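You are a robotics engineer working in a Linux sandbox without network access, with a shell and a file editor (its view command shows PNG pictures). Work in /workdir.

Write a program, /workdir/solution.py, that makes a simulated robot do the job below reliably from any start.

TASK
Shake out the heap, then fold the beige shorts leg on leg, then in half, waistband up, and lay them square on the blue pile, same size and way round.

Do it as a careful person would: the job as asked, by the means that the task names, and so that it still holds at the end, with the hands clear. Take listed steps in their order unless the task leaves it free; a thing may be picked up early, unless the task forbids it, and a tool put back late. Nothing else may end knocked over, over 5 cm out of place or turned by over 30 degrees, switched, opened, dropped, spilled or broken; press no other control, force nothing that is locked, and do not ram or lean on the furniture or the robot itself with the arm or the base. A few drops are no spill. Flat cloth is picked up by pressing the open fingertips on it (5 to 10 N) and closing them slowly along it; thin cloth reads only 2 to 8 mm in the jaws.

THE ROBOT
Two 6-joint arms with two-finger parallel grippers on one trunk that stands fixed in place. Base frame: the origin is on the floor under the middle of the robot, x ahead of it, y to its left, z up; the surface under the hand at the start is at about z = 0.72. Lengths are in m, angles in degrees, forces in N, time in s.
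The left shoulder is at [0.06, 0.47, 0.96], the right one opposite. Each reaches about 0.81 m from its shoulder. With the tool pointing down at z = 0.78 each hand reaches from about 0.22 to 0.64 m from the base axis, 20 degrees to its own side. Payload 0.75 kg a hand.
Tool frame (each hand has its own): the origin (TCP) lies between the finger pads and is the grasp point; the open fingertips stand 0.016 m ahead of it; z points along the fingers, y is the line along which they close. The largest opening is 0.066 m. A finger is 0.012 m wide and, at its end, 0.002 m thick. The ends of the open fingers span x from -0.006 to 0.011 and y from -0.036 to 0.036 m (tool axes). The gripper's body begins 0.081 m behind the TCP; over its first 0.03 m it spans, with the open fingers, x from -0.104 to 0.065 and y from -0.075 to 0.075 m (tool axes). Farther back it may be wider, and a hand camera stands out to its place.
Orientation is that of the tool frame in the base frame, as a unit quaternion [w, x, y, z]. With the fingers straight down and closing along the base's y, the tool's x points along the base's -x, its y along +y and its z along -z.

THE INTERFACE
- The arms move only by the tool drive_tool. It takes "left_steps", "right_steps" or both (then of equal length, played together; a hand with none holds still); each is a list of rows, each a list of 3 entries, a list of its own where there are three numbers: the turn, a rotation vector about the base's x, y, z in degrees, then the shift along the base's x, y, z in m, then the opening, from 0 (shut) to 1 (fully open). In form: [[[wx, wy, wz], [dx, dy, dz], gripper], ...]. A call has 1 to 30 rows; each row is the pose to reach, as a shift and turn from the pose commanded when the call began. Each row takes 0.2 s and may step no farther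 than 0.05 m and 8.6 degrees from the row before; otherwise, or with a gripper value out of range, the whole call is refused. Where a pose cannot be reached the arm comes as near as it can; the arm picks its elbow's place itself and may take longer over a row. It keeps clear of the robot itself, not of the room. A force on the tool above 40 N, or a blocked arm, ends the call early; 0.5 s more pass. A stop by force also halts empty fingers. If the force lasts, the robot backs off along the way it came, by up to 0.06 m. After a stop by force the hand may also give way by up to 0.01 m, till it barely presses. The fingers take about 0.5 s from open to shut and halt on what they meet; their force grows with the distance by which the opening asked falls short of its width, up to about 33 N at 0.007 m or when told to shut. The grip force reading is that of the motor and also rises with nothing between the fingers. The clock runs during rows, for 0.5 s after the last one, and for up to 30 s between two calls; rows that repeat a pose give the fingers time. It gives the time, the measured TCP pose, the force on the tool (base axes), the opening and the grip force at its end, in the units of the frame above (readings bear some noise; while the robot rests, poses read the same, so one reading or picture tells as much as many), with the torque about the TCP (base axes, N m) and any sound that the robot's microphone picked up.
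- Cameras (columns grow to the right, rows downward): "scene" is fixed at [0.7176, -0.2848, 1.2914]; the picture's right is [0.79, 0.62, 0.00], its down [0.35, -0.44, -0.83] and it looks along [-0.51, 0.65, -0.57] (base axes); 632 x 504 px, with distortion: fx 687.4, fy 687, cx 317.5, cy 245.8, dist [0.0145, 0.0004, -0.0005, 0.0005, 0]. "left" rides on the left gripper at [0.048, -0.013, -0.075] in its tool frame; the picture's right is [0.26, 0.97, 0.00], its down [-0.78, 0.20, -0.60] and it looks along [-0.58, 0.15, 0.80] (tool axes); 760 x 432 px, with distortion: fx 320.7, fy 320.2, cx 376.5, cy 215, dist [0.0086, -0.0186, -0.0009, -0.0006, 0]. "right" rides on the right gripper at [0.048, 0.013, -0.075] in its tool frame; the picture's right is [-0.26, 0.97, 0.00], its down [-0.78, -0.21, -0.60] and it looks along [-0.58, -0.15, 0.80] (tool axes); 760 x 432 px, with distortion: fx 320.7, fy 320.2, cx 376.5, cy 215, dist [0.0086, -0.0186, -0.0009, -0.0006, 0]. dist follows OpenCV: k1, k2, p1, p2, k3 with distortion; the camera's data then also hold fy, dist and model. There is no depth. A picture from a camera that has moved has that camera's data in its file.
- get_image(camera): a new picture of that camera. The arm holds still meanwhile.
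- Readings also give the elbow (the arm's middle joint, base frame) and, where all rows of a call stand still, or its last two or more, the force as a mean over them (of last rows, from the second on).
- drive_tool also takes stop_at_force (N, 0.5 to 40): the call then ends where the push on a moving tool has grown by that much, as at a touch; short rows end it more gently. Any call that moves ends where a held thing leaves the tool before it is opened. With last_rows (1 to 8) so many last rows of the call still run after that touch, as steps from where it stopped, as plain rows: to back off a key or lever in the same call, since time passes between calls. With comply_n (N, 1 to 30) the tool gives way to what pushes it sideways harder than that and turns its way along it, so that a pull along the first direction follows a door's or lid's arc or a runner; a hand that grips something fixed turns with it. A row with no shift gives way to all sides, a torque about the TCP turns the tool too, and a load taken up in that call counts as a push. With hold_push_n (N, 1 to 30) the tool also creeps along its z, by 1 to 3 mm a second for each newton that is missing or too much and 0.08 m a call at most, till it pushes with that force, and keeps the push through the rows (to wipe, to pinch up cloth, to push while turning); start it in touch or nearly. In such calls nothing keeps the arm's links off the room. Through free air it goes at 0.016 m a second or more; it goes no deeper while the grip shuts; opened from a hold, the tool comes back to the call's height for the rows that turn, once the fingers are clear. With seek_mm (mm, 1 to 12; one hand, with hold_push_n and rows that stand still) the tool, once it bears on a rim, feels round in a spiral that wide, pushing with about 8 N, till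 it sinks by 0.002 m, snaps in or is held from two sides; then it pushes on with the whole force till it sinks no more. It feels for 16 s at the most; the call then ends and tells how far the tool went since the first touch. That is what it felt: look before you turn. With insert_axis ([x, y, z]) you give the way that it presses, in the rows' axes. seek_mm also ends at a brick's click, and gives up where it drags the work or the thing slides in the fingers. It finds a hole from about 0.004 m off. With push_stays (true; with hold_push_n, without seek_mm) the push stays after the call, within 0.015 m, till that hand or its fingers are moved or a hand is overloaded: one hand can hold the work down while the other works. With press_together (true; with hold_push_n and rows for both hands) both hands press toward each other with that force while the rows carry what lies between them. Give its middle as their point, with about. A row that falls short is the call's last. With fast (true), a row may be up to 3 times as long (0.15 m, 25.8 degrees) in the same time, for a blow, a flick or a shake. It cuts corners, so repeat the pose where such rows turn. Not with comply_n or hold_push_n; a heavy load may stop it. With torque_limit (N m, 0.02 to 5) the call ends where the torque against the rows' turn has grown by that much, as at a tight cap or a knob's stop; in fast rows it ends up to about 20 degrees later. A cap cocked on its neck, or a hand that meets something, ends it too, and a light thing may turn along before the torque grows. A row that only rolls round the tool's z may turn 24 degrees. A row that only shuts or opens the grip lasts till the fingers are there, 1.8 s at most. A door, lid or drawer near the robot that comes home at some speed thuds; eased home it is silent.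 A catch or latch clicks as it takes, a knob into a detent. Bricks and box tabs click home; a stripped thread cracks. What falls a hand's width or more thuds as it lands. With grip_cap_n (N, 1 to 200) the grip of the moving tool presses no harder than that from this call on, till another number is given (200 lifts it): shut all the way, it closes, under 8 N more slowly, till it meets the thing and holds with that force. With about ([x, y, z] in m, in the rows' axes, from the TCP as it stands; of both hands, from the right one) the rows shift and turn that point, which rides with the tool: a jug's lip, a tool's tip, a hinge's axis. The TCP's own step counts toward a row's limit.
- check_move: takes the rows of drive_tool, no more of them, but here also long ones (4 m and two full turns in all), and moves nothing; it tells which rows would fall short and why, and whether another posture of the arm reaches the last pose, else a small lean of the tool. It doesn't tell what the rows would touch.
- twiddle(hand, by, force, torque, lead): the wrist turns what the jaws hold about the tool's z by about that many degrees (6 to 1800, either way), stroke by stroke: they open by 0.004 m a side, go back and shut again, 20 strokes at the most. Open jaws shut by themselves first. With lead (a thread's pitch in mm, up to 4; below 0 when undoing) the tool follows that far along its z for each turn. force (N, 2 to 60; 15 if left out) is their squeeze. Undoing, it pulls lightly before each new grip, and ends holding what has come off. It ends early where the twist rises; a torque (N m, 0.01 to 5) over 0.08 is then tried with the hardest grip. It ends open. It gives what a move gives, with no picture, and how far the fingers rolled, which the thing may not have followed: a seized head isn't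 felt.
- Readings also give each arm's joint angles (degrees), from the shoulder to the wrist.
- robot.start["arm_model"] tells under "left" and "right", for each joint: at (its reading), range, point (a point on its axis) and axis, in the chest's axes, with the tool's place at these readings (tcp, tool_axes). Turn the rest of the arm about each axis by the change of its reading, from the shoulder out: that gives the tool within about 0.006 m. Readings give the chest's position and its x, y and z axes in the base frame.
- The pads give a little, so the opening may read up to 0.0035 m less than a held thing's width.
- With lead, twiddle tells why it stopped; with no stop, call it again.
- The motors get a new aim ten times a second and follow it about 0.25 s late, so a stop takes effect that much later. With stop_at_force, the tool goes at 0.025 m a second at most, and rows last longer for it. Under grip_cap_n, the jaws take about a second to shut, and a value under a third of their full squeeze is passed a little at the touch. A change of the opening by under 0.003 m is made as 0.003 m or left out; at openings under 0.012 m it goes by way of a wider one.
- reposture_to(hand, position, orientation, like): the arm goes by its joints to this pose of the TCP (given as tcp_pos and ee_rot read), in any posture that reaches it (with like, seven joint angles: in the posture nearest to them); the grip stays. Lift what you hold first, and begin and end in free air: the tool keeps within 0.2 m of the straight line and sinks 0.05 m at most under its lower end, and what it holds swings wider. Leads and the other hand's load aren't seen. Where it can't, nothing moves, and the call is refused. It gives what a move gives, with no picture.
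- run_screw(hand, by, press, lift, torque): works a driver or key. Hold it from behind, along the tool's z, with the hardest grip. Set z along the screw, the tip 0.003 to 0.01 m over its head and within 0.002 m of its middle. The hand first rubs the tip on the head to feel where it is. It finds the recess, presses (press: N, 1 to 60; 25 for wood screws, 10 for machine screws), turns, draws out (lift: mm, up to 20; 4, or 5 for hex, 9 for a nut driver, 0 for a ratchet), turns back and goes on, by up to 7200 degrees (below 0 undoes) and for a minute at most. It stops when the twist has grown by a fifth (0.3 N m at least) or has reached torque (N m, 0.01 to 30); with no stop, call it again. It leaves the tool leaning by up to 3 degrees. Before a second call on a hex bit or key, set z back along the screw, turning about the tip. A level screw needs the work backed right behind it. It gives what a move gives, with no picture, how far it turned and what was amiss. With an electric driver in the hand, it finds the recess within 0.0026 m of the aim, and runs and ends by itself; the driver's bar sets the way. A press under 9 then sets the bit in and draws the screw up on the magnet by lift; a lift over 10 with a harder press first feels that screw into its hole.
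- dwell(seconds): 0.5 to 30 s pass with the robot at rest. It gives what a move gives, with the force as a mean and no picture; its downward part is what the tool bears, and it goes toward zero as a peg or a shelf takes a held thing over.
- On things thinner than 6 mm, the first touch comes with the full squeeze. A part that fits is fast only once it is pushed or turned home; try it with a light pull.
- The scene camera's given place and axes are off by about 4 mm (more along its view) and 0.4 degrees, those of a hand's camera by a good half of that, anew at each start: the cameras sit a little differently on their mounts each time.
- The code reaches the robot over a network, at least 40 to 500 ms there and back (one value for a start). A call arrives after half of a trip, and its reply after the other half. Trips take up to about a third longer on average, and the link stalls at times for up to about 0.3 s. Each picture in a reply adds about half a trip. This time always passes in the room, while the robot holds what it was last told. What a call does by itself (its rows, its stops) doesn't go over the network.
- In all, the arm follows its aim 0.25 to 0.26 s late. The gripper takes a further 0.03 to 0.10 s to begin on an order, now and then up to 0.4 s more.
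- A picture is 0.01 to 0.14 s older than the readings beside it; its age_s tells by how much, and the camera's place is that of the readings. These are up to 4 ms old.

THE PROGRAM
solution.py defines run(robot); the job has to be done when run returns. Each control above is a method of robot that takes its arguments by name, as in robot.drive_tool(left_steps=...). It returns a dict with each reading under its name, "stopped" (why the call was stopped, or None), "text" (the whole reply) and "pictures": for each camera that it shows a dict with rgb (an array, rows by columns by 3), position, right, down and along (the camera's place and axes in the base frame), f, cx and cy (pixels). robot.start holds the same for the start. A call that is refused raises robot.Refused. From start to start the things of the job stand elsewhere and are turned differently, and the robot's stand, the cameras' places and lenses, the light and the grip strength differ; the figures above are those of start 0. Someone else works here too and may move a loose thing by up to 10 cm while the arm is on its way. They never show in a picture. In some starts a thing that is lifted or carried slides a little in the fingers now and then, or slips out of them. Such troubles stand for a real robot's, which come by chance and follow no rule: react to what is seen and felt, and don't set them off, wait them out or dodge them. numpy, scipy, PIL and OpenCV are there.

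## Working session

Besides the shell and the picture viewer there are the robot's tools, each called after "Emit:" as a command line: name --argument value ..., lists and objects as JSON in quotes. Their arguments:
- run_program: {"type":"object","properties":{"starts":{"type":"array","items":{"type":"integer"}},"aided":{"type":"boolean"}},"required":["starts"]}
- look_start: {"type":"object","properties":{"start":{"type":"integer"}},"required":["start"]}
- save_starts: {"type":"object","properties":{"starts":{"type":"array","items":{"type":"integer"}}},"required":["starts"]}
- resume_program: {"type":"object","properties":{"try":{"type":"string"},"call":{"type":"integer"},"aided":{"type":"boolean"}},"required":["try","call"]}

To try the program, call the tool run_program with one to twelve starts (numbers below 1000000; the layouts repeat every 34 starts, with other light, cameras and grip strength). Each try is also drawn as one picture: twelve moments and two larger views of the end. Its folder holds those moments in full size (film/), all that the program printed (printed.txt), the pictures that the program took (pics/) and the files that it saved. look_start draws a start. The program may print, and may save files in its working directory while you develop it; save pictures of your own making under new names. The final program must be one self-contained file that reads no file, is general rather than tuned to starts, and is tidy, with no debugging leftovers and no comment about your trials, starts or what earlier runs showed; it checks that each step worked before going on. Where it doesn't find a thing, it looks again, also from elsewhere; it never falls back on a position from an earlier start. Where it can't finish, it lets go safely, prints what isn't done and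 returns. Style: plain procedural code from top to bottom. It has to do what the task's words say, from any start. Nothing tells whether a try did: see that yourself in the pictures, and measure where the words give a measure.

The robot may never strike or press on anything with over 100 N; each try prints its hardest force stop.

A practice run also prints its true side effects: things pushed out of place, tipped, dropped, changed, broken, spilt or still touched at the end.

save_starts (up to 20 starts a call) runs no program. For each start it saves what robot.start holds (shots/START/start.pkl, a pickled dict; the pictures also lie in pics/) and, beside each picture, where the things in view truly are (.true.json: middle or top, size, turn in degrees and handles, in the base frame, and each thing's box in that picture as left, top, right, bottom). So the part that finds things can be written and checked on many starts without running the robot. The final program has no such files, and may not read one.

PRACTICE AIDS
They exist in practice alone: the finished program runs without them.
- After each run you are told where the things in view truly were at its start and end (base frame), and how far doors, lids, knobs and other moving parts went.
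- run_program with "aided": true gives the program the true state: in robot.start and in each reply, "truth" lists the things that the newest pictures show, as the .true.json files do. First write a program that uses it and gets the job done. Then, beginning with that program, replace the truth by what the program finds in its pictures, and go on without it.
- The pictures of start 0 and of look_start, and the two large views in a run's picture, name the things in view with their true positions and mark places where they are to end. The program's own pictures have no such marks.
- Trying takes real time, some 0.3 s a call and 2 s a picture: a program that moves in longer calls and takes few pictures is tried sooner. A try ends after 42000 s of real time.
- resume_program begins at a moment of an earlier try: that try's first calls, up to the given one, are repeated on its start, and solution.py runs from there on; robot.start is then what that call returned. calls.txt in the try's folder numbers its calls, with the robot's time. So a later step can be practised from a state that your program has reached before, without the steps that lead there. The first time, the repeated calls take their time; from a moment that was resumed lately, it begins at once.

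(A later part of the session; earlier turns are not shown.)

```bash
cd /workdir; cat dev/d_job.py
```

```text
# ---------------------------------------------------------------- looking

def picture(h):
    reply = S['robot'].get_image(camera=h)
    record(h, reply)  # DEV
    view = make_view(h, reply['pictures'][h])
    return settle(view) if 'board' in S['fit'] else view


def rest_way(h):
    p = np.array([0.33, 0.42 * SIDE[h], 1.08])
    return way(p, radial(h, p, 15, 60 * SIDE[h]), 1, 0.12, by_joints=True)


def look_way(h, xy, height, swing=0):
    """Waypoint from which the hand's camera sees xy from above, between its fingers."""
    for lean_to in azimuth(h, xy) + SIDE[h] * np.arange(swing, -41, -10):
        for lean in range(47, 100, 4):
            tool = orient(lean_to + 155 * SIDE[h], lean, lean_to)
            ray = tool.apply([-0.78, 0.13 * SIDE[h], 0.62])
            p = at(xy, TABLE) + ray * height / ray[2] - tool.apply([0.048, -0.013 * SIDE[h], -0.075])
            if reachable(h, p, tool, 0.025):
                return way(p, tool, 1, 0.12, by_joints=True)
    note('NO LOOK', h, xy)  # DEV
    return rest_way(h)


def look(targets, height, swings=(0,), parked=()):
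    """Pictures from above of each hand's target."""
    views = []
    for swing in swings:
        ways = {h: [look_way(h, xy, height, swing)] for h, xy in targets.items()}
        move({**ways, **{h: [rest_way(h)] for h in parked}}, hold=1)
        views += [picture(h) for h in targets]
    return views


def watch():
    """A picture of the pile and what lies beside it, from the right hand high on its own side."""
    wrist = at(SHOULDER['right'][:2] + 0.4 * towards(azimuth('right', S['pile'])), 1.38)
    tool = radial('right', wrist, 15 + np.degrees(np.arctan2(distance('right', S['pile']) - 0.53, 0.55)), -150)
    if (tool * S['right'][1].inv()).magnitude() > np.radians(5):
        move({'right': [way(wrist + HAND * tool.apply(UP), tool, 1, 0.12, by_joints=True)]}, hold=1)
    return picture('right')


def survey():
    """Looks round, calibrates the cameras and finds table, pile, heap and basket."""
    views = [make_view(h, start) for h, start in S['robot'].start['pictures'].items()]
    for rise in (0.0, 0.1):
        for x, y, z, lean, twist in SURVEY_POSES:
            move({h: [way([x, y * SIDE[h], z + rise], radial(h, [x, y * SIDE[h]], lean, twist * SIDE[h]), 1, 0.1)]
                  for h in HANDS}, hold=1)
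            views += [picture(h) for h in HANDS]
        table = guess_table(views)
        if table is None:
            continue
        S['fit']['table'] = table
        calibrate(views, (0.15, 0.08, 0.04))
        pile = find_pile(views)
        if pile is None:
            continue
        S['fit']['board'] = guess_board(views, fit_box(pile))
        calibrate(views, (0.04, 0.02))
        cloth, pile = find_cloth(views)[0], find_pile(views)
        if cloth is None or pile is None:
            continue
        S['pile'], S['middle'], S['basket'] = fit_box(pile), cells_of(cloth).mean(0), find_basket(views)
        S['shape'] = seen_from(place_of(S['pile']), outline(pile))
        S['clutter'] = np.zeros(MAP_SHAPE, bool) if S['basket'] is None else box_mask(S['basket'], 0.008)
        S['near'] = np.sort(box_corners(S['fit']['table'])[:, 0])[:2].mean()
        note('survey', S['near'], S['basket'], S['pile'], S['fit']['left'][6:].round(1), S['fit']['right'][6:].round(1))  # DEV
        return True
    return False


# ---------------------------------------------------------------- handling cloth

def touch_point(xy, tool, level=TABLE):
    """Where the TCP is when the fingertips touch this level at xy."""
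    axes = tool.as_matrix()
    tip = TIP_DEPTH * axes[:, 2]
    return at(xy - tip[:2], level - tip[2] - min(0.011 * axes[2, 0], -0.006 * axes[2, 0]))


def clears_clutter(p, tool):
    """Whether the gripper keeps off what else stands on the table."""
    body = p + tool.apply(GRIPPER)
    return not (sample(S['clutter'], body) & (body[:, 2] < TABLE + BASKET_HEIGHT + 0.005)).any()


def has_room(p, tool):
    """Whether the gripper and the wrist keep off the clutter and off the robot's own stand."""
    along = tool.apply(UP)[0]
    return p[0] - 0.07 * along > NEAREST and p[0] - 0.29 * along > NEAREST - 0.08 and clears_clutter(p, tool)


def clears_left_arm(left, p, tool):
    """Whether the right gripper keeps to the right of the left arm in its pose left."""
    wrist = (left[0] - 0.27 * left[1].apply(UP))[:2]
    body = p + tool.apply([[0, 0, -HAND], [-0.085, 0, -0.11]])
    return seen_from(np.r_[wrist, azimuth('left', wrist)], body[:, :2])[:, 1].max() < -0.095


def pinch_tool(h, places, yaws, leeway=30, best_lean=0, left=None):
    """The tool with level fingertips and about the best lean that reaches the places, its pads about along one of yaws."""
    choices = [(abs(off) * 20 / max(leeway, 1) + abs(lean - best_lean) + 25 * rank, yaw + off, lean)
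               for rank, yaw in enumerate(yaws) for off in range(-leeway, leeway + 1, 10) for lean in range(-36, 46, 4)]
    for _, yaw, lean in sorted(choices):
        tool = orient(yaw, lean, yaw if abs(wrap(yaw - azimuth(h, places[0]))) < 90 else yaw + 180)
        if all(has_room(p, tool) and reachable(h, p - 0.01 * UP, tool, 0.012) and (not left or clears_left_arm(left, p, tool))
               for p in (touch_point(xy, tool) for xy in places)):
            return tool
    return None


def edge_bite(h, point, outward, yaws, **limits):
    """A pinch over an edge: one finger pins the cloth, the other sweeps in from beside it."""
    start = point + outward * (HALF_OPENING - BITE)
    places = [start, start - outward * SWEEP]
    return places + [pinch_tool(h, places, yaws, **limits)]


def ridge_bite(h, edge, outward, yaw, inset, offs=range(0, 91, 10), left=None):
    """A pinch of all layers next to an edge: both fingers stand on the cloth, with the pads as near yaw as the arm allows."""
    for off in offs:
        place = edge - outward * max(inset, MARGIN + HALF_OPENING * towards(off)[1])
        tool = pinch_tool(h, [place], [yaw - SIDE[h] * off], 0, left=left)
        if tool is not None:
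            break
    return [place, place - 0.002 * outward, tool]


def corner_bite(h, corner, facing, depth, **limits):
    """A pinch across the tip of a corner."""
    inward = unit(sum(corner['edges']))
    place = corner['point'] + inward * (depth + corner['blunt'])
    return [place, place + 0.003 * inward, pinch_tool(h, [place], [heading(inward) + facing], 50, **limits)]


def holds(hands, least=0.0005, most=0.035):
    return all(least < S['reply'][h + '_width'] < most for h in hands)


def has_time():
    """Whether it is early enough to shake the shorts out once more."""
    return S['reply']['time_s'] < PATIENCE


def press(touch):
    """Sinks the fingertips of each hand onto its touch point till they push on the cloth."""
    for h in touch:
        S['sent'][h] = reading(h)
    push = {'hold': 7, 'tries': 1, 'hold_push_n': PUSH, 'insert_axis': [0, 0, -1]}
    if not move({h: [way(touch[h] + 0.012 * UP, rows=2)] for h in touch}, **push):
        move({h: [way(rows=3)] for h in touch}, **push)
    report('press', touch)  # DEV
    for h in touch:
        S[h][0] = at(S[h][0], measured(h)[0][2] - 0.005)
        S['sent'][h] = with_errors(h, *S[h][:2], -1)


def pinch(bites, cloth=None, opening=1.0, trust=1.0, level=TABLE, firm=0.0):
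    """Presses the open fingertips down and closes them; a bite is where they land, where they meet, and the tool."""
    if any(tool is None for _, _, tool in bites.values()):
        note('no tool', {h: b[0].round(3) for h, b in bites.items()})  # DEV
        return False
    S['facing'].update({h: 90 * np.sign(tool.apply([-1, 0, 0])[1]) for h, (_, _, tool) in bites.items()})
    touch = {h: touch_point(start - SKID * towards(azimuth(h, start)), tool, level) for h, (start, _, tool) in bites.items()}
    ways = {}
    for h, (_, _, tool) in bites.items():
        back = -tool.apply(UP) if cloth is not None and tool.apply([1, 0, 0])[2] < 0 else UP
        above = way(touch[h] + 0.09 * back + 0.08 * UP, tool, 1, 0.11, by_joints=True)
        ways[h] = [above if turn == h else way() for turn in bites] + [way(touch[h] + 0.09 * back)]
    if not move(ways):
        return False
    tag('hover')  # DEV
    for h in bites if cloth is not None else ():
        shift = cloth_shift(picture(h), cloth, bites[h][0])
        if shift is None:
            return False
        touch[h][:2] += trust * shift
    move({h: [way(touch[h] + 0.055 * UP, grip=opening), way(touch[h] + 0.025 * UP)] for h in bites})
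    report('low', bites)  # DEV
    press(touch)
    meet = {h: S[h][0] + at(end - start, 0) for h, (start, end, _) in bites.items()}
    if firm:
        move({h: [way(S[h][0] - firm * UP, rows=2)] for h in bites}, hold=1)
        report('firm', bites)  # DEV
    move({h: [way(meet[h] - firm * UP, grip=0.15, rows=5), way(meet[h] + (0.006 - firm) * UP, grip=0)] for h in bites},
         hold=1, grip_cap_n=200)
    report('shut', bites)  # DEV
    move({h: [way(meet[h] + 0.012 * UP, grip=0), way(rows=2), way(meet[h] + 0.05 * UP, rows=2)] for h in bites},
         grip_cap_n=SQUEEZE)
    report('lift', bites)  # DEV
    if not holds(bites, 0.0012):
        release(bites)
        return False
    return True


def release(hands, away=np.zeros(2), rise=0.0):
    """Opens the fingers, and on leaving wipes what stood up between them down towards away."""
    ways = {}
    for h in hands:
        p, tool = S[h][:2]
        ways[h] = []
        for far, up, grip, rows in ((0.01, 0.002 + rise, 0.55, 3), (0.04, 0.01 + rise, 0.55, 3), (0.048, 0.05, 0.55, 2),
                                    (0.03, 0.13, 1, 2)):
            pose = np.maximum(p + at(far * away, up), [min(p[0], NEAREST + 0.01), -1, 0]), tool
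            if not (reachable(h, *pose) and clears_clutter(*pose)):
                pose = carry(h, pose[0] + GRIP_DEPTH * tool.apply(UP), tool_yaw(h), lean=30)['pose'][:2]
            ways[h].append(way(*pose, grip, rows=rows))
    move(ways, grip_cap_n=200)


def set_back(hands, shift=np.zeros(2)):
    """Lowers what was just pinched onto the table again, and lets go."""
    move({h: [way(S[h][0] + at(shift, -0.035), rows=3)] for h in hands})
    release(hands)


def pinch_layers(bites, cloth, widths, firm=0.0):
    """Pinches, and again with a hand whose jaws read outside its widths; whether all read thick enough in the end."""
    for attempt, depth in enumerate((0.0, 0.004, 0.011, 0.018)):
        amiss = {h: [point + depth * (not holds([h], widths[h][1])) * unit(end - start) for point in (start, end)] + [tool]
                 for h, (start, end, tool) in bites.items() if not holds([h], *widths[h][:1 if attempt == 3 else 2])}
        if not amiss:
            break
        held = [h for h in amiss if holds([h])]
        if held:
            set_back(held)
        pinch(amiss, cloth if len(amiss) == len(bites) else None, firm=firm)
    return all(holds([h], widths[h][0]) for h in bites)


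def carry(h, tip, yaw, step=0.048, lean=0):
    """Waypoint that brings the fingertips to tip, or as far above it as the clutter asks for."""
    for rise in np.arange(0, 0.13, 0.01):
        p, tool = reach_pose(h, np.r_[max(tip[0], STAND), tip[1], tip[2] + rise], yaw, lean)
        if all(clears_clutter(p + at(0.02 * towards(angle), -0.012), tool) for angle in range(0, 360, 90)):
            break
    return way(p, tool, step=step)


def tool_yaw(h):
    """The yaw that the hand's tool would have if it stood upright, counted on from the arm's own heading."""
    _, _, z, w = (S[h][1] * DOWN.inv()).as_quat()
    return azimuth(h, S[h][0]) + wrap(2 * np.degrees(np.arctan2(z, w)) - azimuth(h, S[h][0]))


def dangle(xy, z, step, twist=-80, swing=-30):
    """Waypoint for the left hand while the shorts hang from it."""
    return way(*reach_pose('left', at(xy, z), azimuth('left', xy) + twist, 42, swing), step=step, by_joints=True)


def shake(hands, times, hold=1):
    move({h: [way(S[h][0] - 0.1 * k * UP, step=0.12) for _ in range(times) for k in (1, 0)] for h in hands}, hold=hold)
    report('shake', hands)  # DEV
    return holds(hands)


def carry_between(span, stations):
    """Carries an edge between the hands; a station is its middle, its yaw, the row length and the tools' lean."""
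    move({h: [carry(h, middle + at(SIDE[h] * span / 2 * towards(yaw + 90), 0), yaw + S['facing'][h], step, lean)
              for middle, yaw, step, lean in stations] for h in HANDS})
    return holds(HANDS)


def fling(lane):
    """Shakes the shorts by their waistband, swings them out along the lane and draws them back to its start."""
    far = max((s for s in np.arange(0.2, 0.42, 0.01)
               if all(distance(h, within(lane, (s, SIDE[h] * WAIST_SPAN / 2))) < FARTHEST for h in HANDS)), default=0.2)
    stroke = np.interp(far, (0.25, 0.33), (0.35, 0.3))
    track = [(far - stroke, 1.31, 0.08, 57), (far, 1.27, stroke / 2.9, 66), (far + 0.008, 1.265, 0.1, 66),
             (far + 0.008, 1.16, 0.12, 63), (far - 0.03, 1.06, 0.12, 54), (0.13, 0.86, 0.07, 27), (0.03, 0.77, 0.045, 0),
             (0, TABLE + 0.012, 0.03, 0)]
    stations = [(at(within(lane, (s, 0)), z), lane[2], step, lean) for s, z, step, lean in track]
    if not (carry_between(WAIST_SPAN - 0.05, [([0.36, lane[1], 1.0], 0, 0.06, 30)])
            and carry_between(WAIST_SPAN, stations[:1]) and shake(HANDS, 3, 2)):
        return False
    note('fling', lane, float(far))  # DEV
    return carry_between(WAIST_SPAN, stations[1:])


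def free_lane():
    """The place from which the table is free for the open shorts, between the pile and the basket."""
    pile, basket = box_corners(S['fit']['board'])[2, 1], cells_of(S['clutter'])[:, 1].max(initial=-1)
    return np.array([max(0.31, S['near'] + 0.08), min(pile - 0.225, np.clip(basket + 0.19, 0.03, 0.07)), 5])


def put_down():
    """Shakes out what the hands still hold and draws it down onto the table; marks the held point as the next to take."""
    lane, held = free_lane(), [h for h in HANDS if holds([h])]
    if len(held) == 2:
        span = np.linalg.norm(fingertip('left') - fingertip('right'))
        carry_between(span, [(at(within(lane, (0.12, 0)), 1.0), 0, 0.06, 33)])
        release(['right'])
    for h in held[:1]:
        points = [at(within(lane, (s, -0.04)), TABLE + z) for s, z in CORNER_TRACK]
        move({OTHER[h]: [rest_way(OTHER[h])]})
        move({h: [carry(h, at(fingertip(h), max(fingertip(h)[2], 1.05)), tool_yaw(h)), carry(h, points[0], tool_yaw(h), 0.08)]})
        shake([h], 2)
        move({h: [carry(h, p, tool_yaw(h), 0.06) for p in points[1:]]})
        S['tip'], S['middle'] = (fingertip(h)[:2], -towards(lane[2])), within(lane, (0.16, 0))
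        release([h], -towards(lane[2]))


# ---------------------------------------------------------------- making room

def mark_basket(place):
    S['basket'][[0, 1, 4]] = place
    S['clutter'] = box_mask(S['basket'], 0.008)


def see_basket():
    """Looks for the basket about where it was left; whether it was seen."""
< truncated lines 320-572 >
...lane[2], step, lean) for s, z, step in track])


def take_inseams(waist, down):
    """The right hand draws the waistband up till the left one can pinch both legs; gives how far from their hems it did."""
    across = towards(heading(down) + 90)
    for x, height in PULLS:
        tag('gap%d' % PULLS.index((x, height)))  # DEV
        top = waist + (x - waist[0]) * down
        hem = top + np.sqrt((RISE + LEG - 0.06) ** 2 - height ** 2) * down
        halfway = (S['right'][0][:2] + top) / 2
        move({'right': [carry('right', at(xy, TABLE + height), tool_yaw('right'), 0.035) for xy in (halfway, top)]})
        report('pull', ['right'])  # DEV
        if not holds(['right']):
            break
        views = look({'left': hem - 0.027 * down}, 0.41, (10,))
        cloth, bare = find_cloth(views)
        if cloth is None:
            continue
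        seam = find_inseam(views[0], edge_point(cloth, hem - 0.01 * across, down, 0.07), down)
        ends = np.array([edge_point(cloth, seam + side * across, down) for side in (0.04, -0.04)])
        inset = HEM + np.ptp(ends @ down) / 2
        line = ends.mean(0) - inset * down + np.outer(np.arange(-0.04, 0.041, CELL), across)
        gap = line[sample(bare, line)]
        middle = (gap if len(gap) else line).mean(0) + 0.003 * across
        note('inseams', ends.mean(0), float(height), seam, middle, len(gap) * CELL, 'hem', seen_from(np.r_[hem, heading(down)], middle))  # DEV
        if len(gap) * CELL > WIDEST_GAP:
            continue
        if pinch({'left': [middle, middle - 0.002 * down, pinch_tool('left', [middle], [heading(down)], 20)]}):
            if holds(['left'], BOTH_HEMS, BULKY if (x, height) in PULLS[:2] else 0.035):
                return inset + np.ptp(ends @ down) / 4
            set_back(['left'])
    return None


def fold_legs(cloth, waist, down, length):
    """Takes the shorts up by their centre line, so that leg falls on leg, and lays them down; gives where."""
    bite = ridge_bite('right', waist + 0.004 * towards(heading(down) + 90), -down, heading(down), 0.042)
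    if not pinch_layers({'right': bite}, cloth, {'right': (WHOLE_BAND, BULKY)}):
        return None
    length -= (fingertip('right')[:2] - waist) @ down
    inset = take_inseams(waist, down)
    if inset is None:
        return None
    span, place = length - inset, doubled_place()
    lane = np.r_[within(place, (LEG - inset - span / 2 - 0.007, 0.044)), place[2] - 90]
    if not hang_and_lay(span + SLACK, LEG_TRACK, lane, 0):
        return None
    report('laid'); note('place', place)  # DEV
    S['tip'], S['middle'] = (within(place, DOUBLED[-1]), towards(place[2] + 135)), within(place, (-0.06, 0.14))
    release(HANDS, towards(place[2] - 90), 0.004)
    return place


def fold_bites(ends, place):
    """The bites at both ends of the fold line; the left hand turns aside so that the right one has its pads along it."""
    across, yaw = towards(place[2] + 90), place[2] - 90
    inset = np.clip((ends[1] - ends[0]) @ across - 0.205, 0.046, 0.068)
    inners = [ridge_bite('left', ends[0], -across, yaw, MARGIN, [off]) for off in range(0, 57, 8)]
    for offs in ((0, 10), (20,), (30,), range(40, 91, 10)):
        for inner in (bite for bite in inners if bite[2] is not None):
            left = touch_point(inner[0] + 0.012 * across, inner[2]), inner[2]
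            outer = ridge_bite('right', ends[1], across, yaw, inset, offs, left)
            if outer[2] is not None:
                dev_bites(inner, outer)  # DEV
                return {'left': inner, 'right': outer}
    return None


def take_fold_line(planned):
    """The hands pinch all layers at both ends of the line that halves the doubled shorts, if these lie neatly."""
    for attempt in range(2):
        tag('doubled')  # DEV
        cloth, _ = find_cloth(look(dict(zip(HANDS, within(planned, [(0.09, 0.19), (-0.26, 0.15)]))), 0.55 + 0.04 * attempt))
        if cloth is None:
            continue
        place = fold_corner(cloth & ~S['clutter'], planned)
        ends = [edge_point(cloth, within(place, end), towards(place[2] + side))
                for end, side in (((-SLANT, 0), -90), ((SLANT, 0.27), 90))]
        note('doubled', place, seen_from(place, ends), 'true', seen_from(place, np.array(dev_corners())[:, :2]))  # DEV
        note('misfit', float(doubled_misfit(cloth, place)))  # DEV
        bites = fold_bites(ends, place)
        if bites is None or doubled_misfit(cloth, place) > CRUMPLED and has_time():
            return False
        if pinch_layers(bites, cloth, BOTH_LEGS, FIRM) or holds(HANDS):
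            return True
        for h in HANDS:
            if holds([h]):
                set_back([h])
    return False


def lay_in_half():
    """Lets the shorts fall in half from the fold line between the hands, and lays them down, waistband on top; gives where."""
    span, place = np.linalg.norm(fingertip('left') - fingertip('right')), folded_place()
    if not hang_and_lay(span + SLACK / 2, HALF_TRACK, np.r_[within(place, (0, -0.135)), place[2]], 33):
        return None
    report('over'); note('place', place)  # DEV
    S['middle'] = within(place, (0.13, -0.14))
    release(['right'], towards(place[2] - 135), 0.004)
    return place


def see_folded(corner):
    """Where the folded shorts lie, whose corner the left hand holds, and whether their outline is about the pile's."""
    tag('folded')  # DEV
    hand = np.r_[fingertip('left')[:2], corner[2]]
    guess = np.r_[within(hand, S['pile'][2:4] * [0.5, -0.5] - [0.03, -0.04]), corner[2]]
    behind_hand = box_mask(np.r_[within(hand, (0, 0.1)), 0.28, 0.4, corner[2]])
    for height in (0.56, 0.62):
        views = look({'right': S['middle'] + [0.02, 0.03]}, height)
        cloth, place = find_cloth(views)[0], find_shape(views, guess, hand[:2], 1)
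        if cloth is not None:
            note('folded', place, 'grip', seen_from(place, hand[:2]), misfit(cloth, within(place, S['shape']), behind_hand)); truth('folded')  # DEV
            return place, misfit(cloth, within(place, S['shape']), behind_hand) < CRUMPLED
    return guess, False


def fold_half(doubled):
    """Folds the doubled shorts in half; gives where they lie, or None, and whether they are fit to be stacked."""
    corner = lay_in_half() if see_pile() and take_fold_line(doubled) else None
    return (None, False) if corner is None else see_folded(corner)


def abandon(place):
    """Lets go of untidily folded shorts where the left hand reaches their waistband's upper corner, and marks that."""
    S['tip'], shift = (within(place, (0.14, -0.045)), towards(place[2] - 35)), np.zeros(2)
    if distance('left', S['tip'][0]) > FARTHEST - 0.05:
        shift = 0.04 * towards(place[2] + 135)
        move({'left': [carry('left', fingertip('left') + at(shift, 0.005), tool_yaw('left'), 0.02)]})
    S['tip'] = S['tip'][0] + shift, S['tip'][1]
    release(['left'], towards(place[2] + 165), 0.004)


# ---------------------------------------------------------------- stacking

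def see_pile():
    """Finds where the pile's top is now; whether it was seen."""
    tag('pile')  # DEV
    guess = place_of(S['pile'])
    for swing in (SWING / 2, 0, SWING):
        kind = top_view(look({'left': guess[:2]}, 0.58, (swing,), ['right'])[0], TABLE + PILE_HEIGHT - 0.005)
        seen = np.float32(np.isin(kind, (BLUE, GREY_BLUE))) - (kind == GREEN) - np.float32(0.8) * (kind == TAN)
        place = best_fit(seen, S['shape'], guess, guess[:2], 0.3, 60)
        note('pile', place - guess, float(seen[polygon_mask(within(place, S['shape']))].mean()))  # DEV
        if seen[polygon_mask(within(place, S['shape']))].mean() > 0.4:
            S['pile'][[0, 1, 4]] = place
            S['fit']['board'][:2] += (place - guess)[:2]
            return True
    return False


def tow_path(lead, place, jerk=0):
    """Where to draw the point lead so that the cloth trails from place onto the pile: the places on the way, and the miss."""
    grip, goal = seen_from(place, lead), place_of(S['pile']) + SPRING_BACK
    arm, length = grip - HEAVIEST, np.linalg.norm((goal - place)[:2]) + 0.01
    trail = np.linalg.norm(arm) + 0.007 / np.linalg.norm(arm)

    def follow(x):
        points, turns = [lead], [place[2] + jerk * min(x[0] / 0.2, 1)]
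        for steer in np.interp(np.linspace(0, 5, 20), range(6), x[1:]):
            points.append(points[-1] + x[0] / 20 * towards(turns[-1] + heading(arm) + steer))
            turns.append(turns[-1] + x[0] / 20 * (np.degrees(towards(steer)[1] / trail) + DRIFT))
        last = np.r_[within(np.r_[points[-1], turns[-1]], -grip), turns[-1]]
        return np.c_[points, turns], (last - goal) * [1, 1, 0.003]

    best = least_squares(lambda x: np.r_[follow(x)[1] / 0.003, x / [0.3, 60, 60, 60, 50, 35, 25]], np.r_[length, np.zeros(6)],
                         bounds=([0] + [-60] * 6, [1.7 * length + 0.05] + [65] * 6), x_scale=[0.1] + [20] * 6, max_nfev=30)
    track, miss = follow(best.x)
    return track, np.linalg.norm(miss)


def tow(place):
    """Draws the folded shorts onto the pile by what the left hand holds, steering by the right hand's camera."""
    slope, grip = depth_in(box_mask(S['pile'])), seen_from(place, fingertip('left')[:2])
    yaw, lag = tool_yaw('left') - place[2], np.zeros(2)
    tag('carry')  # DEV
    for step, rows in enumerate((5, 5, 6, 7, 9, 13, 20)):
        lead = fingertip('left')[:2]
        track, miss = tow_path(lead, place, JERK * (step == 0))
        if np.linalg.norm(track[-1, :2] - lead) < 0.005 or not holds(['left']):
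            break
        stops = track[rows:0:-max(1, int(0.035 / np.linalg.norm(track[1, :2] - lead)))][::-1]
        heights = TABLE + np.interp(sample(slope, stops), (-0.12, -0.06), (0.035, PILE_HEIGHT + LIFT))
        move({'left': [carry('left', at(stop[:2] + lag, z), yaw + stop[2]) for stop, z in zip(stops, heights)]})
        hand = np.r_[fingertip('left')[:2], stops[-1, 2]]
        lag = np.clip(lag + (stops[-1] - hand)[:2], -0.012, 0.012)
        place = find_shape([watch()], np.r_[within(hand, -grip), hand[2]], hand[:2], 4, ROLL)
        note('towed', float(miss), 'aim', stops[-1], 'hand', fingertip('left'), 'seen', place, 'grip', seen_from(place, hand[:2]))  # DEV
    move({'left': [carry('left', at(fingertip('left')[:2] + lag, TABLE + PILE_HEIGHT + 0.024), yaw + place[2], 0.02)]})
    release(['left'], towards(place[2] + 165), 0.004)
    return place


def towing_bite(place, seen=None, least=0.04):
    """The left hand's pinch over the fold, as near the shorts' left edge as the pile's flank and the cloth seen there allow."""
    points = [within(place, S['pile'][2:4] * [-0.5, 0.5] - [0, inset]) for inset in least + np.arange(4) * 0.02]
    flank = box_mask(S['pile'], 0.04) & ~sample(box_mask(S['pile'], 0.04), place[:2])
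    beside = within(place * [0, 0, 1], (0.02, 0.022))
    point = min(points, key=lambda point: 2 * sample(flank, point) + (seen is not None and sample(seen, point + beside) <= 0))
    return edge_bite('left', point, -towards(place[2]), [place[2] + 90, place[2] - 90])


def pile_faults(views, seen):
    """What is amiss with the pile and the shorts on top of it, or None."""
    blue = np.all([top_view(view, TABLE + PILE_HEIGHT / 2) == BLUE for view in views], axis=0)
    beyond, depth = -depth_in(box_mask(S['pile'])), depth_in(polygon_mask(within(place_of(S['pile']), S['shape'])))
    beige = morph((seen > 0) & (beyond < 0.1) & box_mask(S['fit']['table'], -0.04), cv2.MORPH_OPEN, 0.006)
    note('faults', float(beyond[beige].max(initial=-1)))  # DEV
    if blobs(blue & (beyond > 0.02) & (beyond < 0.12)):
        return 'the blue pile has shifted'
    if UNTIDY < beyond[beige].max(initial=0) < 0.09:
        return 'the shorts lie on the pile, but they stick out over its edge'
    if depth[morph(seen < 0, cv2.MORPH_OPEN, 0.004)].max(initial=0) > UNTIDY:
        return 'the shorts lie on the pile, but they fall short of its edge'
    return None


def stack(place):
    """Brings the folded shorts square onto the pile; gives None when they lie there, else what is amiss."""
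    bite, inset = towing_bite(place), 0.04
    lever, better = seen_from(place, [fingertip('left')[:2], bite[1]]) @ [-1, 1]
    if lever < min(LEVER, better - 0.02) and bite[2] is not None:
        note('REGRIP')  # DEV
        release(['left'], towards(place[2] + 165), 0.004)
    for attempt in range(5):
        if holds(['left']):
            place, inset = tow(place), 0.04
        tag('end')  # DEV
        views = look({'left': place[:2]}, 0.56, (SWING, 0), ['right'])
        place = find_shape(views, place, place[:2], 0.3)
        level = TABLE + (PILE_HEIGHT + 0.01) * sample(box_mask(S['pile'], 0.035), towing_bite(place)[1])
        seen = cloth_evidence(views, level + 0.005)
        miss = np.abs(seen_from(place_of(S['pile']), within(place, S['shape'])) - S['shape']).max()
        note('stacked', place - place_of(S['pile']), float(miss), TR.get('folded blue shorts', {}).get('centre')); truth('end')  # DEV
        if miss < NEAT:
            return pile_faults(views, seen)
        bite = towing_bite(place, seen, inset)
        if attempt == 4 or tow_path(bite[1], place)[1] > 0.4 * miss:
            break
        pinch({'left': bite}, level=level)
        inset += 0.025
    return 'the folded shorts lie %.1f cm off the pile' % (100 * miss)


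# ---------------------------------------------------------------- the job

def fold_and_stack():
    """Gives None when the shorts lie folded on the pile, else what is left undone."""
    while has_time():
        flat = shake_out()
        doubled = fold_legs(*flat) if flat else None
        place, neat = (None, False) if doubled is None else fold_half(doubled)
        if neat:
            return stack(place)
        if place is not None and not has_time():
            return stack(place) or 'the shorts lie on the pile, but they are not folded neatly'
        if place is not None:
            abandon(place)
        put_down()
    return 'the shorts could not be folded neatly, and they are not on the pile'


def do_job():
    """Gives a list of what is left undone."""
    if not survey():
        return ['the table, the pile or the heap was not found, so the shorts are neither folded nor stacked']
    if S['basket'] is None:
        return [fold_and_stack()]
    home = place_of(S['basket'])
    slide_basket(far_corner())
    undone = [fold_and_stack()]
    see_basket()
    if not slide_basket(home):
        undone.append('the basket was not seen back in its place')
    return undone


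def run(robot):
    S.update(robot=robot, reply=robot.start, tip=None, facing={},
             fit={'scene': np.zeros(6), 'left': np.zeros(12), 'right': np.zeros(12)})
    S['sent'] = {h: reading(h) for h in HANDS}
    for h in HANDS:
        S[h] = measured(h) + [1.0]
    dev_start()  # DEV
    undone = do_job()
    move({h: [rest_way(h)] for h in HANDS})
    for what in filter(None, undone):
        print('Not done: %s.' % what)
```

```bash
cd /workdir; sed -n 318,575p dev/d_job.py
```

```text
def see_basket():
    """Looks for the basket about where it was left; whether it was seen."""
    tag('basket')  # DEV
    guess, shape = place_of(S['basket']), box_corners(S['basket'] * [0, 0, 1, 1, 0])
    for height, swing in ((0.5, 0), (0.58, -20)):
        seen = basket_evidence(look({'right': guess[:2]}, height, (swing,), ['left']))
        place = best_fit(seen, shape, guess, guess[:2], 0.3, 60)
        note('basket', place, [TR.get('work basket', {}).get(k) for k in ('centre', 'yaw')])  # DEV
        if seen[polygon_mask(within(place, shape))].mean() > 0.45:
            mark_basket(place)
            return True
    return False


def wall_pose(place):
    """The pose in which the right hand holds the near end of the basket's right wall when the basket is at place."""
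    p = at(within(place, [0.05, 0] - S['basket'][2:4] / 2), TABLE + BASKET_HEIGHT - 0.014)
    tools = [orient(place[2], lean, place[2]) for lean in sorted(range(0, 57, 2), key=lambda lean: abs(lean - 32))]
    return p, next((tool for tool in tools if reachable('right', p, tool, 0.008)), tools[0])


def slide_basket(goal):
    """The right hand slides the basket by its wall to the place goal; whether it was then seen there."""
    aim = goal
    for _ in range(3):
        poses = [wall_pose(place) for place in np.linspace(place_of(S['basket']), aim, 5)]
        p, tool = poses[0]
        if move({'right': [way(p + 0.1 * UP, tool, 1, 0.11, by_joints=True), way(p + 0.05 * UP), way(p, rows=2)]}, tries=1):
            move({'right': [way(grip=0, rows=4)]}, hold=1, grip_cap_n=WALL_GRIP)
        held = holds(['right'])
        if held:
            move({'right': [way(*pose, step=0.03) for pose in poses[1:]]})
            mark_basket(goal)
        p, tool = S['right'][:2]
        move({'right': [way(grip=0.7, rows=3), way(p + 0.06 * (UP - tool.apply(UP)), rows=3)]}, grip_cap_n=200)
        if not see_basket():
            return False
        miss = goal - place_of(S['basket'])
        if np.linalg.norm(miss[:2]) < 0.025 and abs(miss[2]) < 12:
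            return True
        aim = aim + held * np.clip(miss, -0.025, 0.025)
    return False


def far_corner():
    """The place at the table's far right corner where the basket is out of the way; its rim may overhang a little."""
    table = S['fit']['table']
    x, y = within(place_of(table), ((table - S['basket'])[2:4] / 2 - 0.012) * [1, -1])
    return np.array([x, y - np.clip(y + S['basket'][3] / 2 + 0.13, 0, 0.04), table[4]])


# ---------------------------------------------------------------- shaking out

def see_heap(attempt):
    """Where the cloth lies and where the table is bare: from close by at a marked corner or the heap, else by both hands."""
    if attempt < 3:
        near = S['tip'][0] - 0.05 * S['tip'][1] if S['tip'] else S['middle']
        return find_cloth(look({'left': near}, 0.42 + 0.04 * attempt, (0, SWING), ['right']))
    views = look({h: S['middle'] + [0.01, 0.16 * SIDE[h]] for h in HANDS}, 0.52 + 0.02 * attempt)
    move({h: [rest_way(h)] for h in HANDS})
    return find_cloth(views)


def likely_corners(cloth, bare):
    """The corners of the cloth, the likeliest ends of the waistband first: one at the mark, then the sharpest."""
    corners = sorted(find_corners(cloth, bare), key=roundness)
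    if not S['tip']:
        return corners
    marked = [c for c in corners if np.linalg.norm(c['point'] - S['tip'][0]) < 0.06 and sum(c['edges']) @ S['tip'][1] < 0]
    return marked + find_tip(cloth, *S['tip']) + corners


def draw_out(h, corner):
    """Lays a corner that was pinched together with other cloth down farther out, and marks it."""
    outward = -unit(sum(corner['edges']))
    S['tip'] = corner['point'] + 0.03 * outward, outward
    set_back([h], 0.03 * outward)


def take_first_corner():
    """The left hand pinches an end of the waistband; the right one fetches it if it is out of reach."""
    for attempt in range(5):
        tag('heap')  # DEV
        cloth, bare = see_heap(attempt)
        if cloth is None:
            continue
        S['middle'], corners = cells_of(cloth).mean(0), likely_corners(cloth, bare)
        dev_corner(corners, (2, 3))  # DEV
        choices = ((h, corner, corner_bite(h, corner, facing, 0.016)) for corner in corners[:4]
                   for h, facing in (('left', 180), ('right', 0), ('right', 180)))
        h, corner, bite = next((choice for choice in choices if choice[2][2] is not None), (None,) * 3)
        if not (bite and pinch({h: bite}, cloth, 0.72, 0)):
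            S['tip'] = S['tip'] if attempt < 2 else None
        elif h == 'right':
            put_down()
        elif attempt >= 2 or holds([h], most=ONE_CORNER[h]):
            return True
        else:
            draw_out(h, corner)
    return False


def far_corners(cloth, bare, goal, small_too):
    """The corners near goal that may end the waistband whose other end the left hand holds, the likeliest first."""
    held = fingertip('left')
    return [corner for size in (7, 4)[:1 + small_too] for corner in sorted(find_corners(cloth, bare, size), key=roundness)
            if 0.25 < np.linalg.norm(at(corner['point'], TABLE) - held) < 0.345
            and max(edge @ unit(held[:2] - corner['point']) for edge in corner['edges']) > 0.3
            and np.linalg.norm(corner['point'] - goal) < 0.13 and roundness(corner) < 8]


def pinch_far_corner(goal, stage):
    """The right hand looks for the waistband's far end near goal and pinches it, once more if it reads too thick."""
    aim, height = ((0.02, -0.11), 0.43) if stage else ((-0.01, -0.075), 0.4)
    S['tip'] = None
    for attempt in range(3):
        tag('fan%d' % stage)  # DEV
        cloth, bare = find_cloth(look({'right': goal + aim}, height))
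        corners = [] if cloth is None else likely_corners(cloth, bare) if S['tip'] else far_corners(cloth, bare, goal, stage > 1)
        if corners: note('FOUND'); dev_corner(corners[:1], (2, 3), None, fingertip('left'))  # DEV
        if not (corners and pinch({'right': corner_bite('right', corners[0], 0, 0.018, best_lean=28)}, cloth, 0.72)):
            break
        if attempt == 2 or holds(['right'], most=ONE_CORNER['right']):
            break
        draw_out('right', corners[0])
    S['tip'] = None
    return holds(['right'])


def take_second_corner():
    """Shakes the shorts from the left hand, lays them out in a curve and peels them back to pinch the waistband's far end."""
    goal = np.array([max(0.33, S['near'] + 0.14), min(0.05, box_corners(S['fit']['board'])[:, 1].min() - 0.24)])
    shear, over_pile = np.array([[1, (0.05 - goal[1]) / 0.55], [0, 1]]), PILE_HEIGHT * (goal[1] < 0.05)
    here, twist = S['left'][0], -inverse('left', *S['left'][:2])[0][5]
    S['tip'], S['middle'] = None, goal + [0.1, 0.08] @ shear
    top = dangle(goal + [0.055, 0.05] @ shear, 1.41 + over_pile, 0.08)
    move({'left': [dangle(here[:2], here[2] + 0.1, 0.05, twist, 0), top], 'right': [way(), rest_way('right')]})
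    if not shake(['left'], 2):
        return False
    move({'left': [dangle(goal + offset @ shear, z + share * over_pile, step) for offset, z, share, step in FAN_TRACK]})
    for stage, offset in enumerate(PEELING):
        move({'left': [dangle(goal + offset @ shear, 0.875, 0.04)]})
        if not holds(['left']):
            break
        if pinch_far_corner(goal, stage):
            S['facing'] = {'left': 90, 'right': 90}
            return holds(HANDS)
    return False


def lay_flat(unroll):
    """Flings the shorts out and lets go; the right hand may first draw them on to unroll. Gives the waistband's ends."""
    lane = free_lane()
    S['middle'] = within(lane, (0.1, 0))
    if not fling(lane):
        return None
    ends = np.array([fingertip(h)[:2] + [-0.03, INSET * SIDE[h]] for h in HANDS])
    if not unroll:
        release(HANDS, BACK)
        return ends
    drag = 0.05 * towards(lane[2] - 90)
    release(['left'], BACK)
    move({'right': [way(S['right'][0] + at(drag, 0.006), rows=4)]})
    release(['right'], BACK)
    return ends + 0.7 * drag


def coverage(bare, left, right):
    """The share of the table that is covered, of what open shorts would cover behind a waistband with these ends."""
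    shape = [(0.0, 0.18), (0.2, 0.24), (0.4, 0.24), (0.4, -0.24), (0.2, -0.24), (0.0, -0.18)]
    return 1 - bare[polygon_mask(within(np.r_[(left + right) / 2, heading(left - right) - 90], shape))].mean()


def shake_out():
    """From the heap to shorts that lie open with their waistband towards the robot; gives them and their centre line."""
    if not (take_first_corner() and any(take_second_corner() for _ in range(2) if holds(['left']))):
        return None
    ends = lay_flat(True)
    for attempt, (least_cover, least_width) in enumerate(((1.0, 1.0), (0.9, 0.368), (0.89, 0.362), (0.87, 0.355))):
        if ends is None:
            break
        tag('flat')  # DEV
        cloth, bare = find_cloth(look({h: S['middle'] + [0.01, 0.16 * SIDE[h]] for h in HANDS}, 0.58))
        if cloth is None:
            break
        left, right = ends = waist_ends(cloth, *ends)
        width, across, down = np.linalg.norm(left - right), unit(left - right), towards(heading(left - right) - 90)
        waist, covered = edge_point(cloth, (left + right) / 2, -down), coverage(bare, left, right)
        length = (edge_point(cloth, waist + (RISE + LEG) * down, down, 0.07) - waist) @ down
        note('flat', left, right, float(width), float(covered)); truth('flat'); note('centre', waist, float(length))  # DEV
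        S['tip'] = left, unit(across - down)
        if length > 0.42 and covered > least_cover and least_width < width < 0.395:
            return cloth, waist, down, length
        if attempt == 3 or covered < 0.8 or width > 0.4 or attempt and length < 0.42:
            break
        bites = {h: edge_bite(h, end - SIDE[h] * across * INSET, -down, [heading(-SIDE[h] * across)])
                 for h, end in zip(HANDS, ends)}
        if pinch(bites, cloth):
            ends = lay_flat(attempt and width < 0.362)
    return None


# ---------------------------------------------------------------- folding

def free_table(overlap):
    """How far each cell lies from the table's edge, the basket and the board, whose rim may be overlapped."""
    return depth_in(box_mask(S['fit']['table']) & ~S['clutter'] & ~box_mask(S['fit']['board'], -overlap))


def clearance(room, place, corners):
    """The least room along the outline with these corners at a place."""
    return sample(room, within(place, np.linspace(corners, np.roll(corners, 1, 0), 6))).min()


def doubled_place():
    """Where the doubled shorts are to lie: as near as there is room to where both hands reach their fold line best."""
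    room = free_table(0.04)

    def cost(place):
        crowding = np.exp(-clearance(room, place, DOUBLED * [1, 1.1]) / 0.02)
        return (((place - HANDIEST) / [0.03, 0.04, 6]) ** 2).sum() + 3 * crowding

    return min((np.array([x, y, turn]) for x in np.arange(0.56, 0.63, 0.01) for y in np.arange(-0.04, 0.2, 0.01)
                for turn in range(85, 110, 3)), key=cost)


def folded_place():
    """Where the corner between both folds is to lie so that the shorts trail from there square onto the pile."""
    room, goal, final = free_table(0.01), box_corners(S['pile'])[1], S['pile'][4]

    def cost(place):
        length = np.linalg.norm(goal - place[:2])
        steer = 0.19 * (final - place[2]) / length
        astray = wrap(heading(goal - place[:2]) - (final + place[2]) / 2 - 123 - steer)
        far_left, far_right, near_right = within(place, [(0.335, -0.02), (0.335, -0.25), (0, -0.25)])
        margins = np.r_[clearance(room, place, [(0, 0), (0.34, 0), (0.34, -0.2), (0.26, -0.31), (0, -0.3)]),
                        near_right[0] - NEAREST, 0.77 - distance('left', far_left), 0.77 - distance('right', far_right)]
        return np.exp(-margins / 0.02).sum() + (steer / 25) ** 2 + (astray / 12) ** 2 + length

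    return min((np.array([x, y, turn]) for x in np.arange(0.28, 0.52, 0.015) for y in np.arange(0.04, 0.46, 0.015)
                for turn in range(-45, 11, 5)), key=cost)


def hang_and_lay(span, track, lane, lean):
    """Lifts the line between the hands till both halves hang from it, then lays them down along the lane to its start."""
    tips = [fingertip(h)[:2] for h in HANDS]
    here = np.r_[np.mean(tips, 0), heading(tips[0] - tips[1]) - 90]
    S['facing'] = {h: tool_yaw(h) - here[2] for h in HANDS}
    turning = np.linspace(here, np.r_[within(lane, (0.2 * np.sign(track[0][0]), 0)), lane[2]], 5)
    rising = [(at(turning[1], 0.97), turning[1, 2], 0.05, lean)] + [(at(p, 1.17), p[2], 0.07, 0) for p in turning[2:]]
    if not (carry_between(span, rising) and shake(HANDS, 2, 2)):
        return False
    report('hung'); note('span', float(span), float(np.linalg.norm(fingertip('left') - fingertip('right'))))  # DEV
    scale = min(1, (within(lane, (0, span / 2))[0] - STAND) / max(-min(track)[0] * towards(lane[2])[0], CELL))
    return carry_between(span, [(at(within(lane, (scale * s, 0)), TABLE + z), lane[2], step, lean) for s, z, step in track])


def take_inseams(waist, down):
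```

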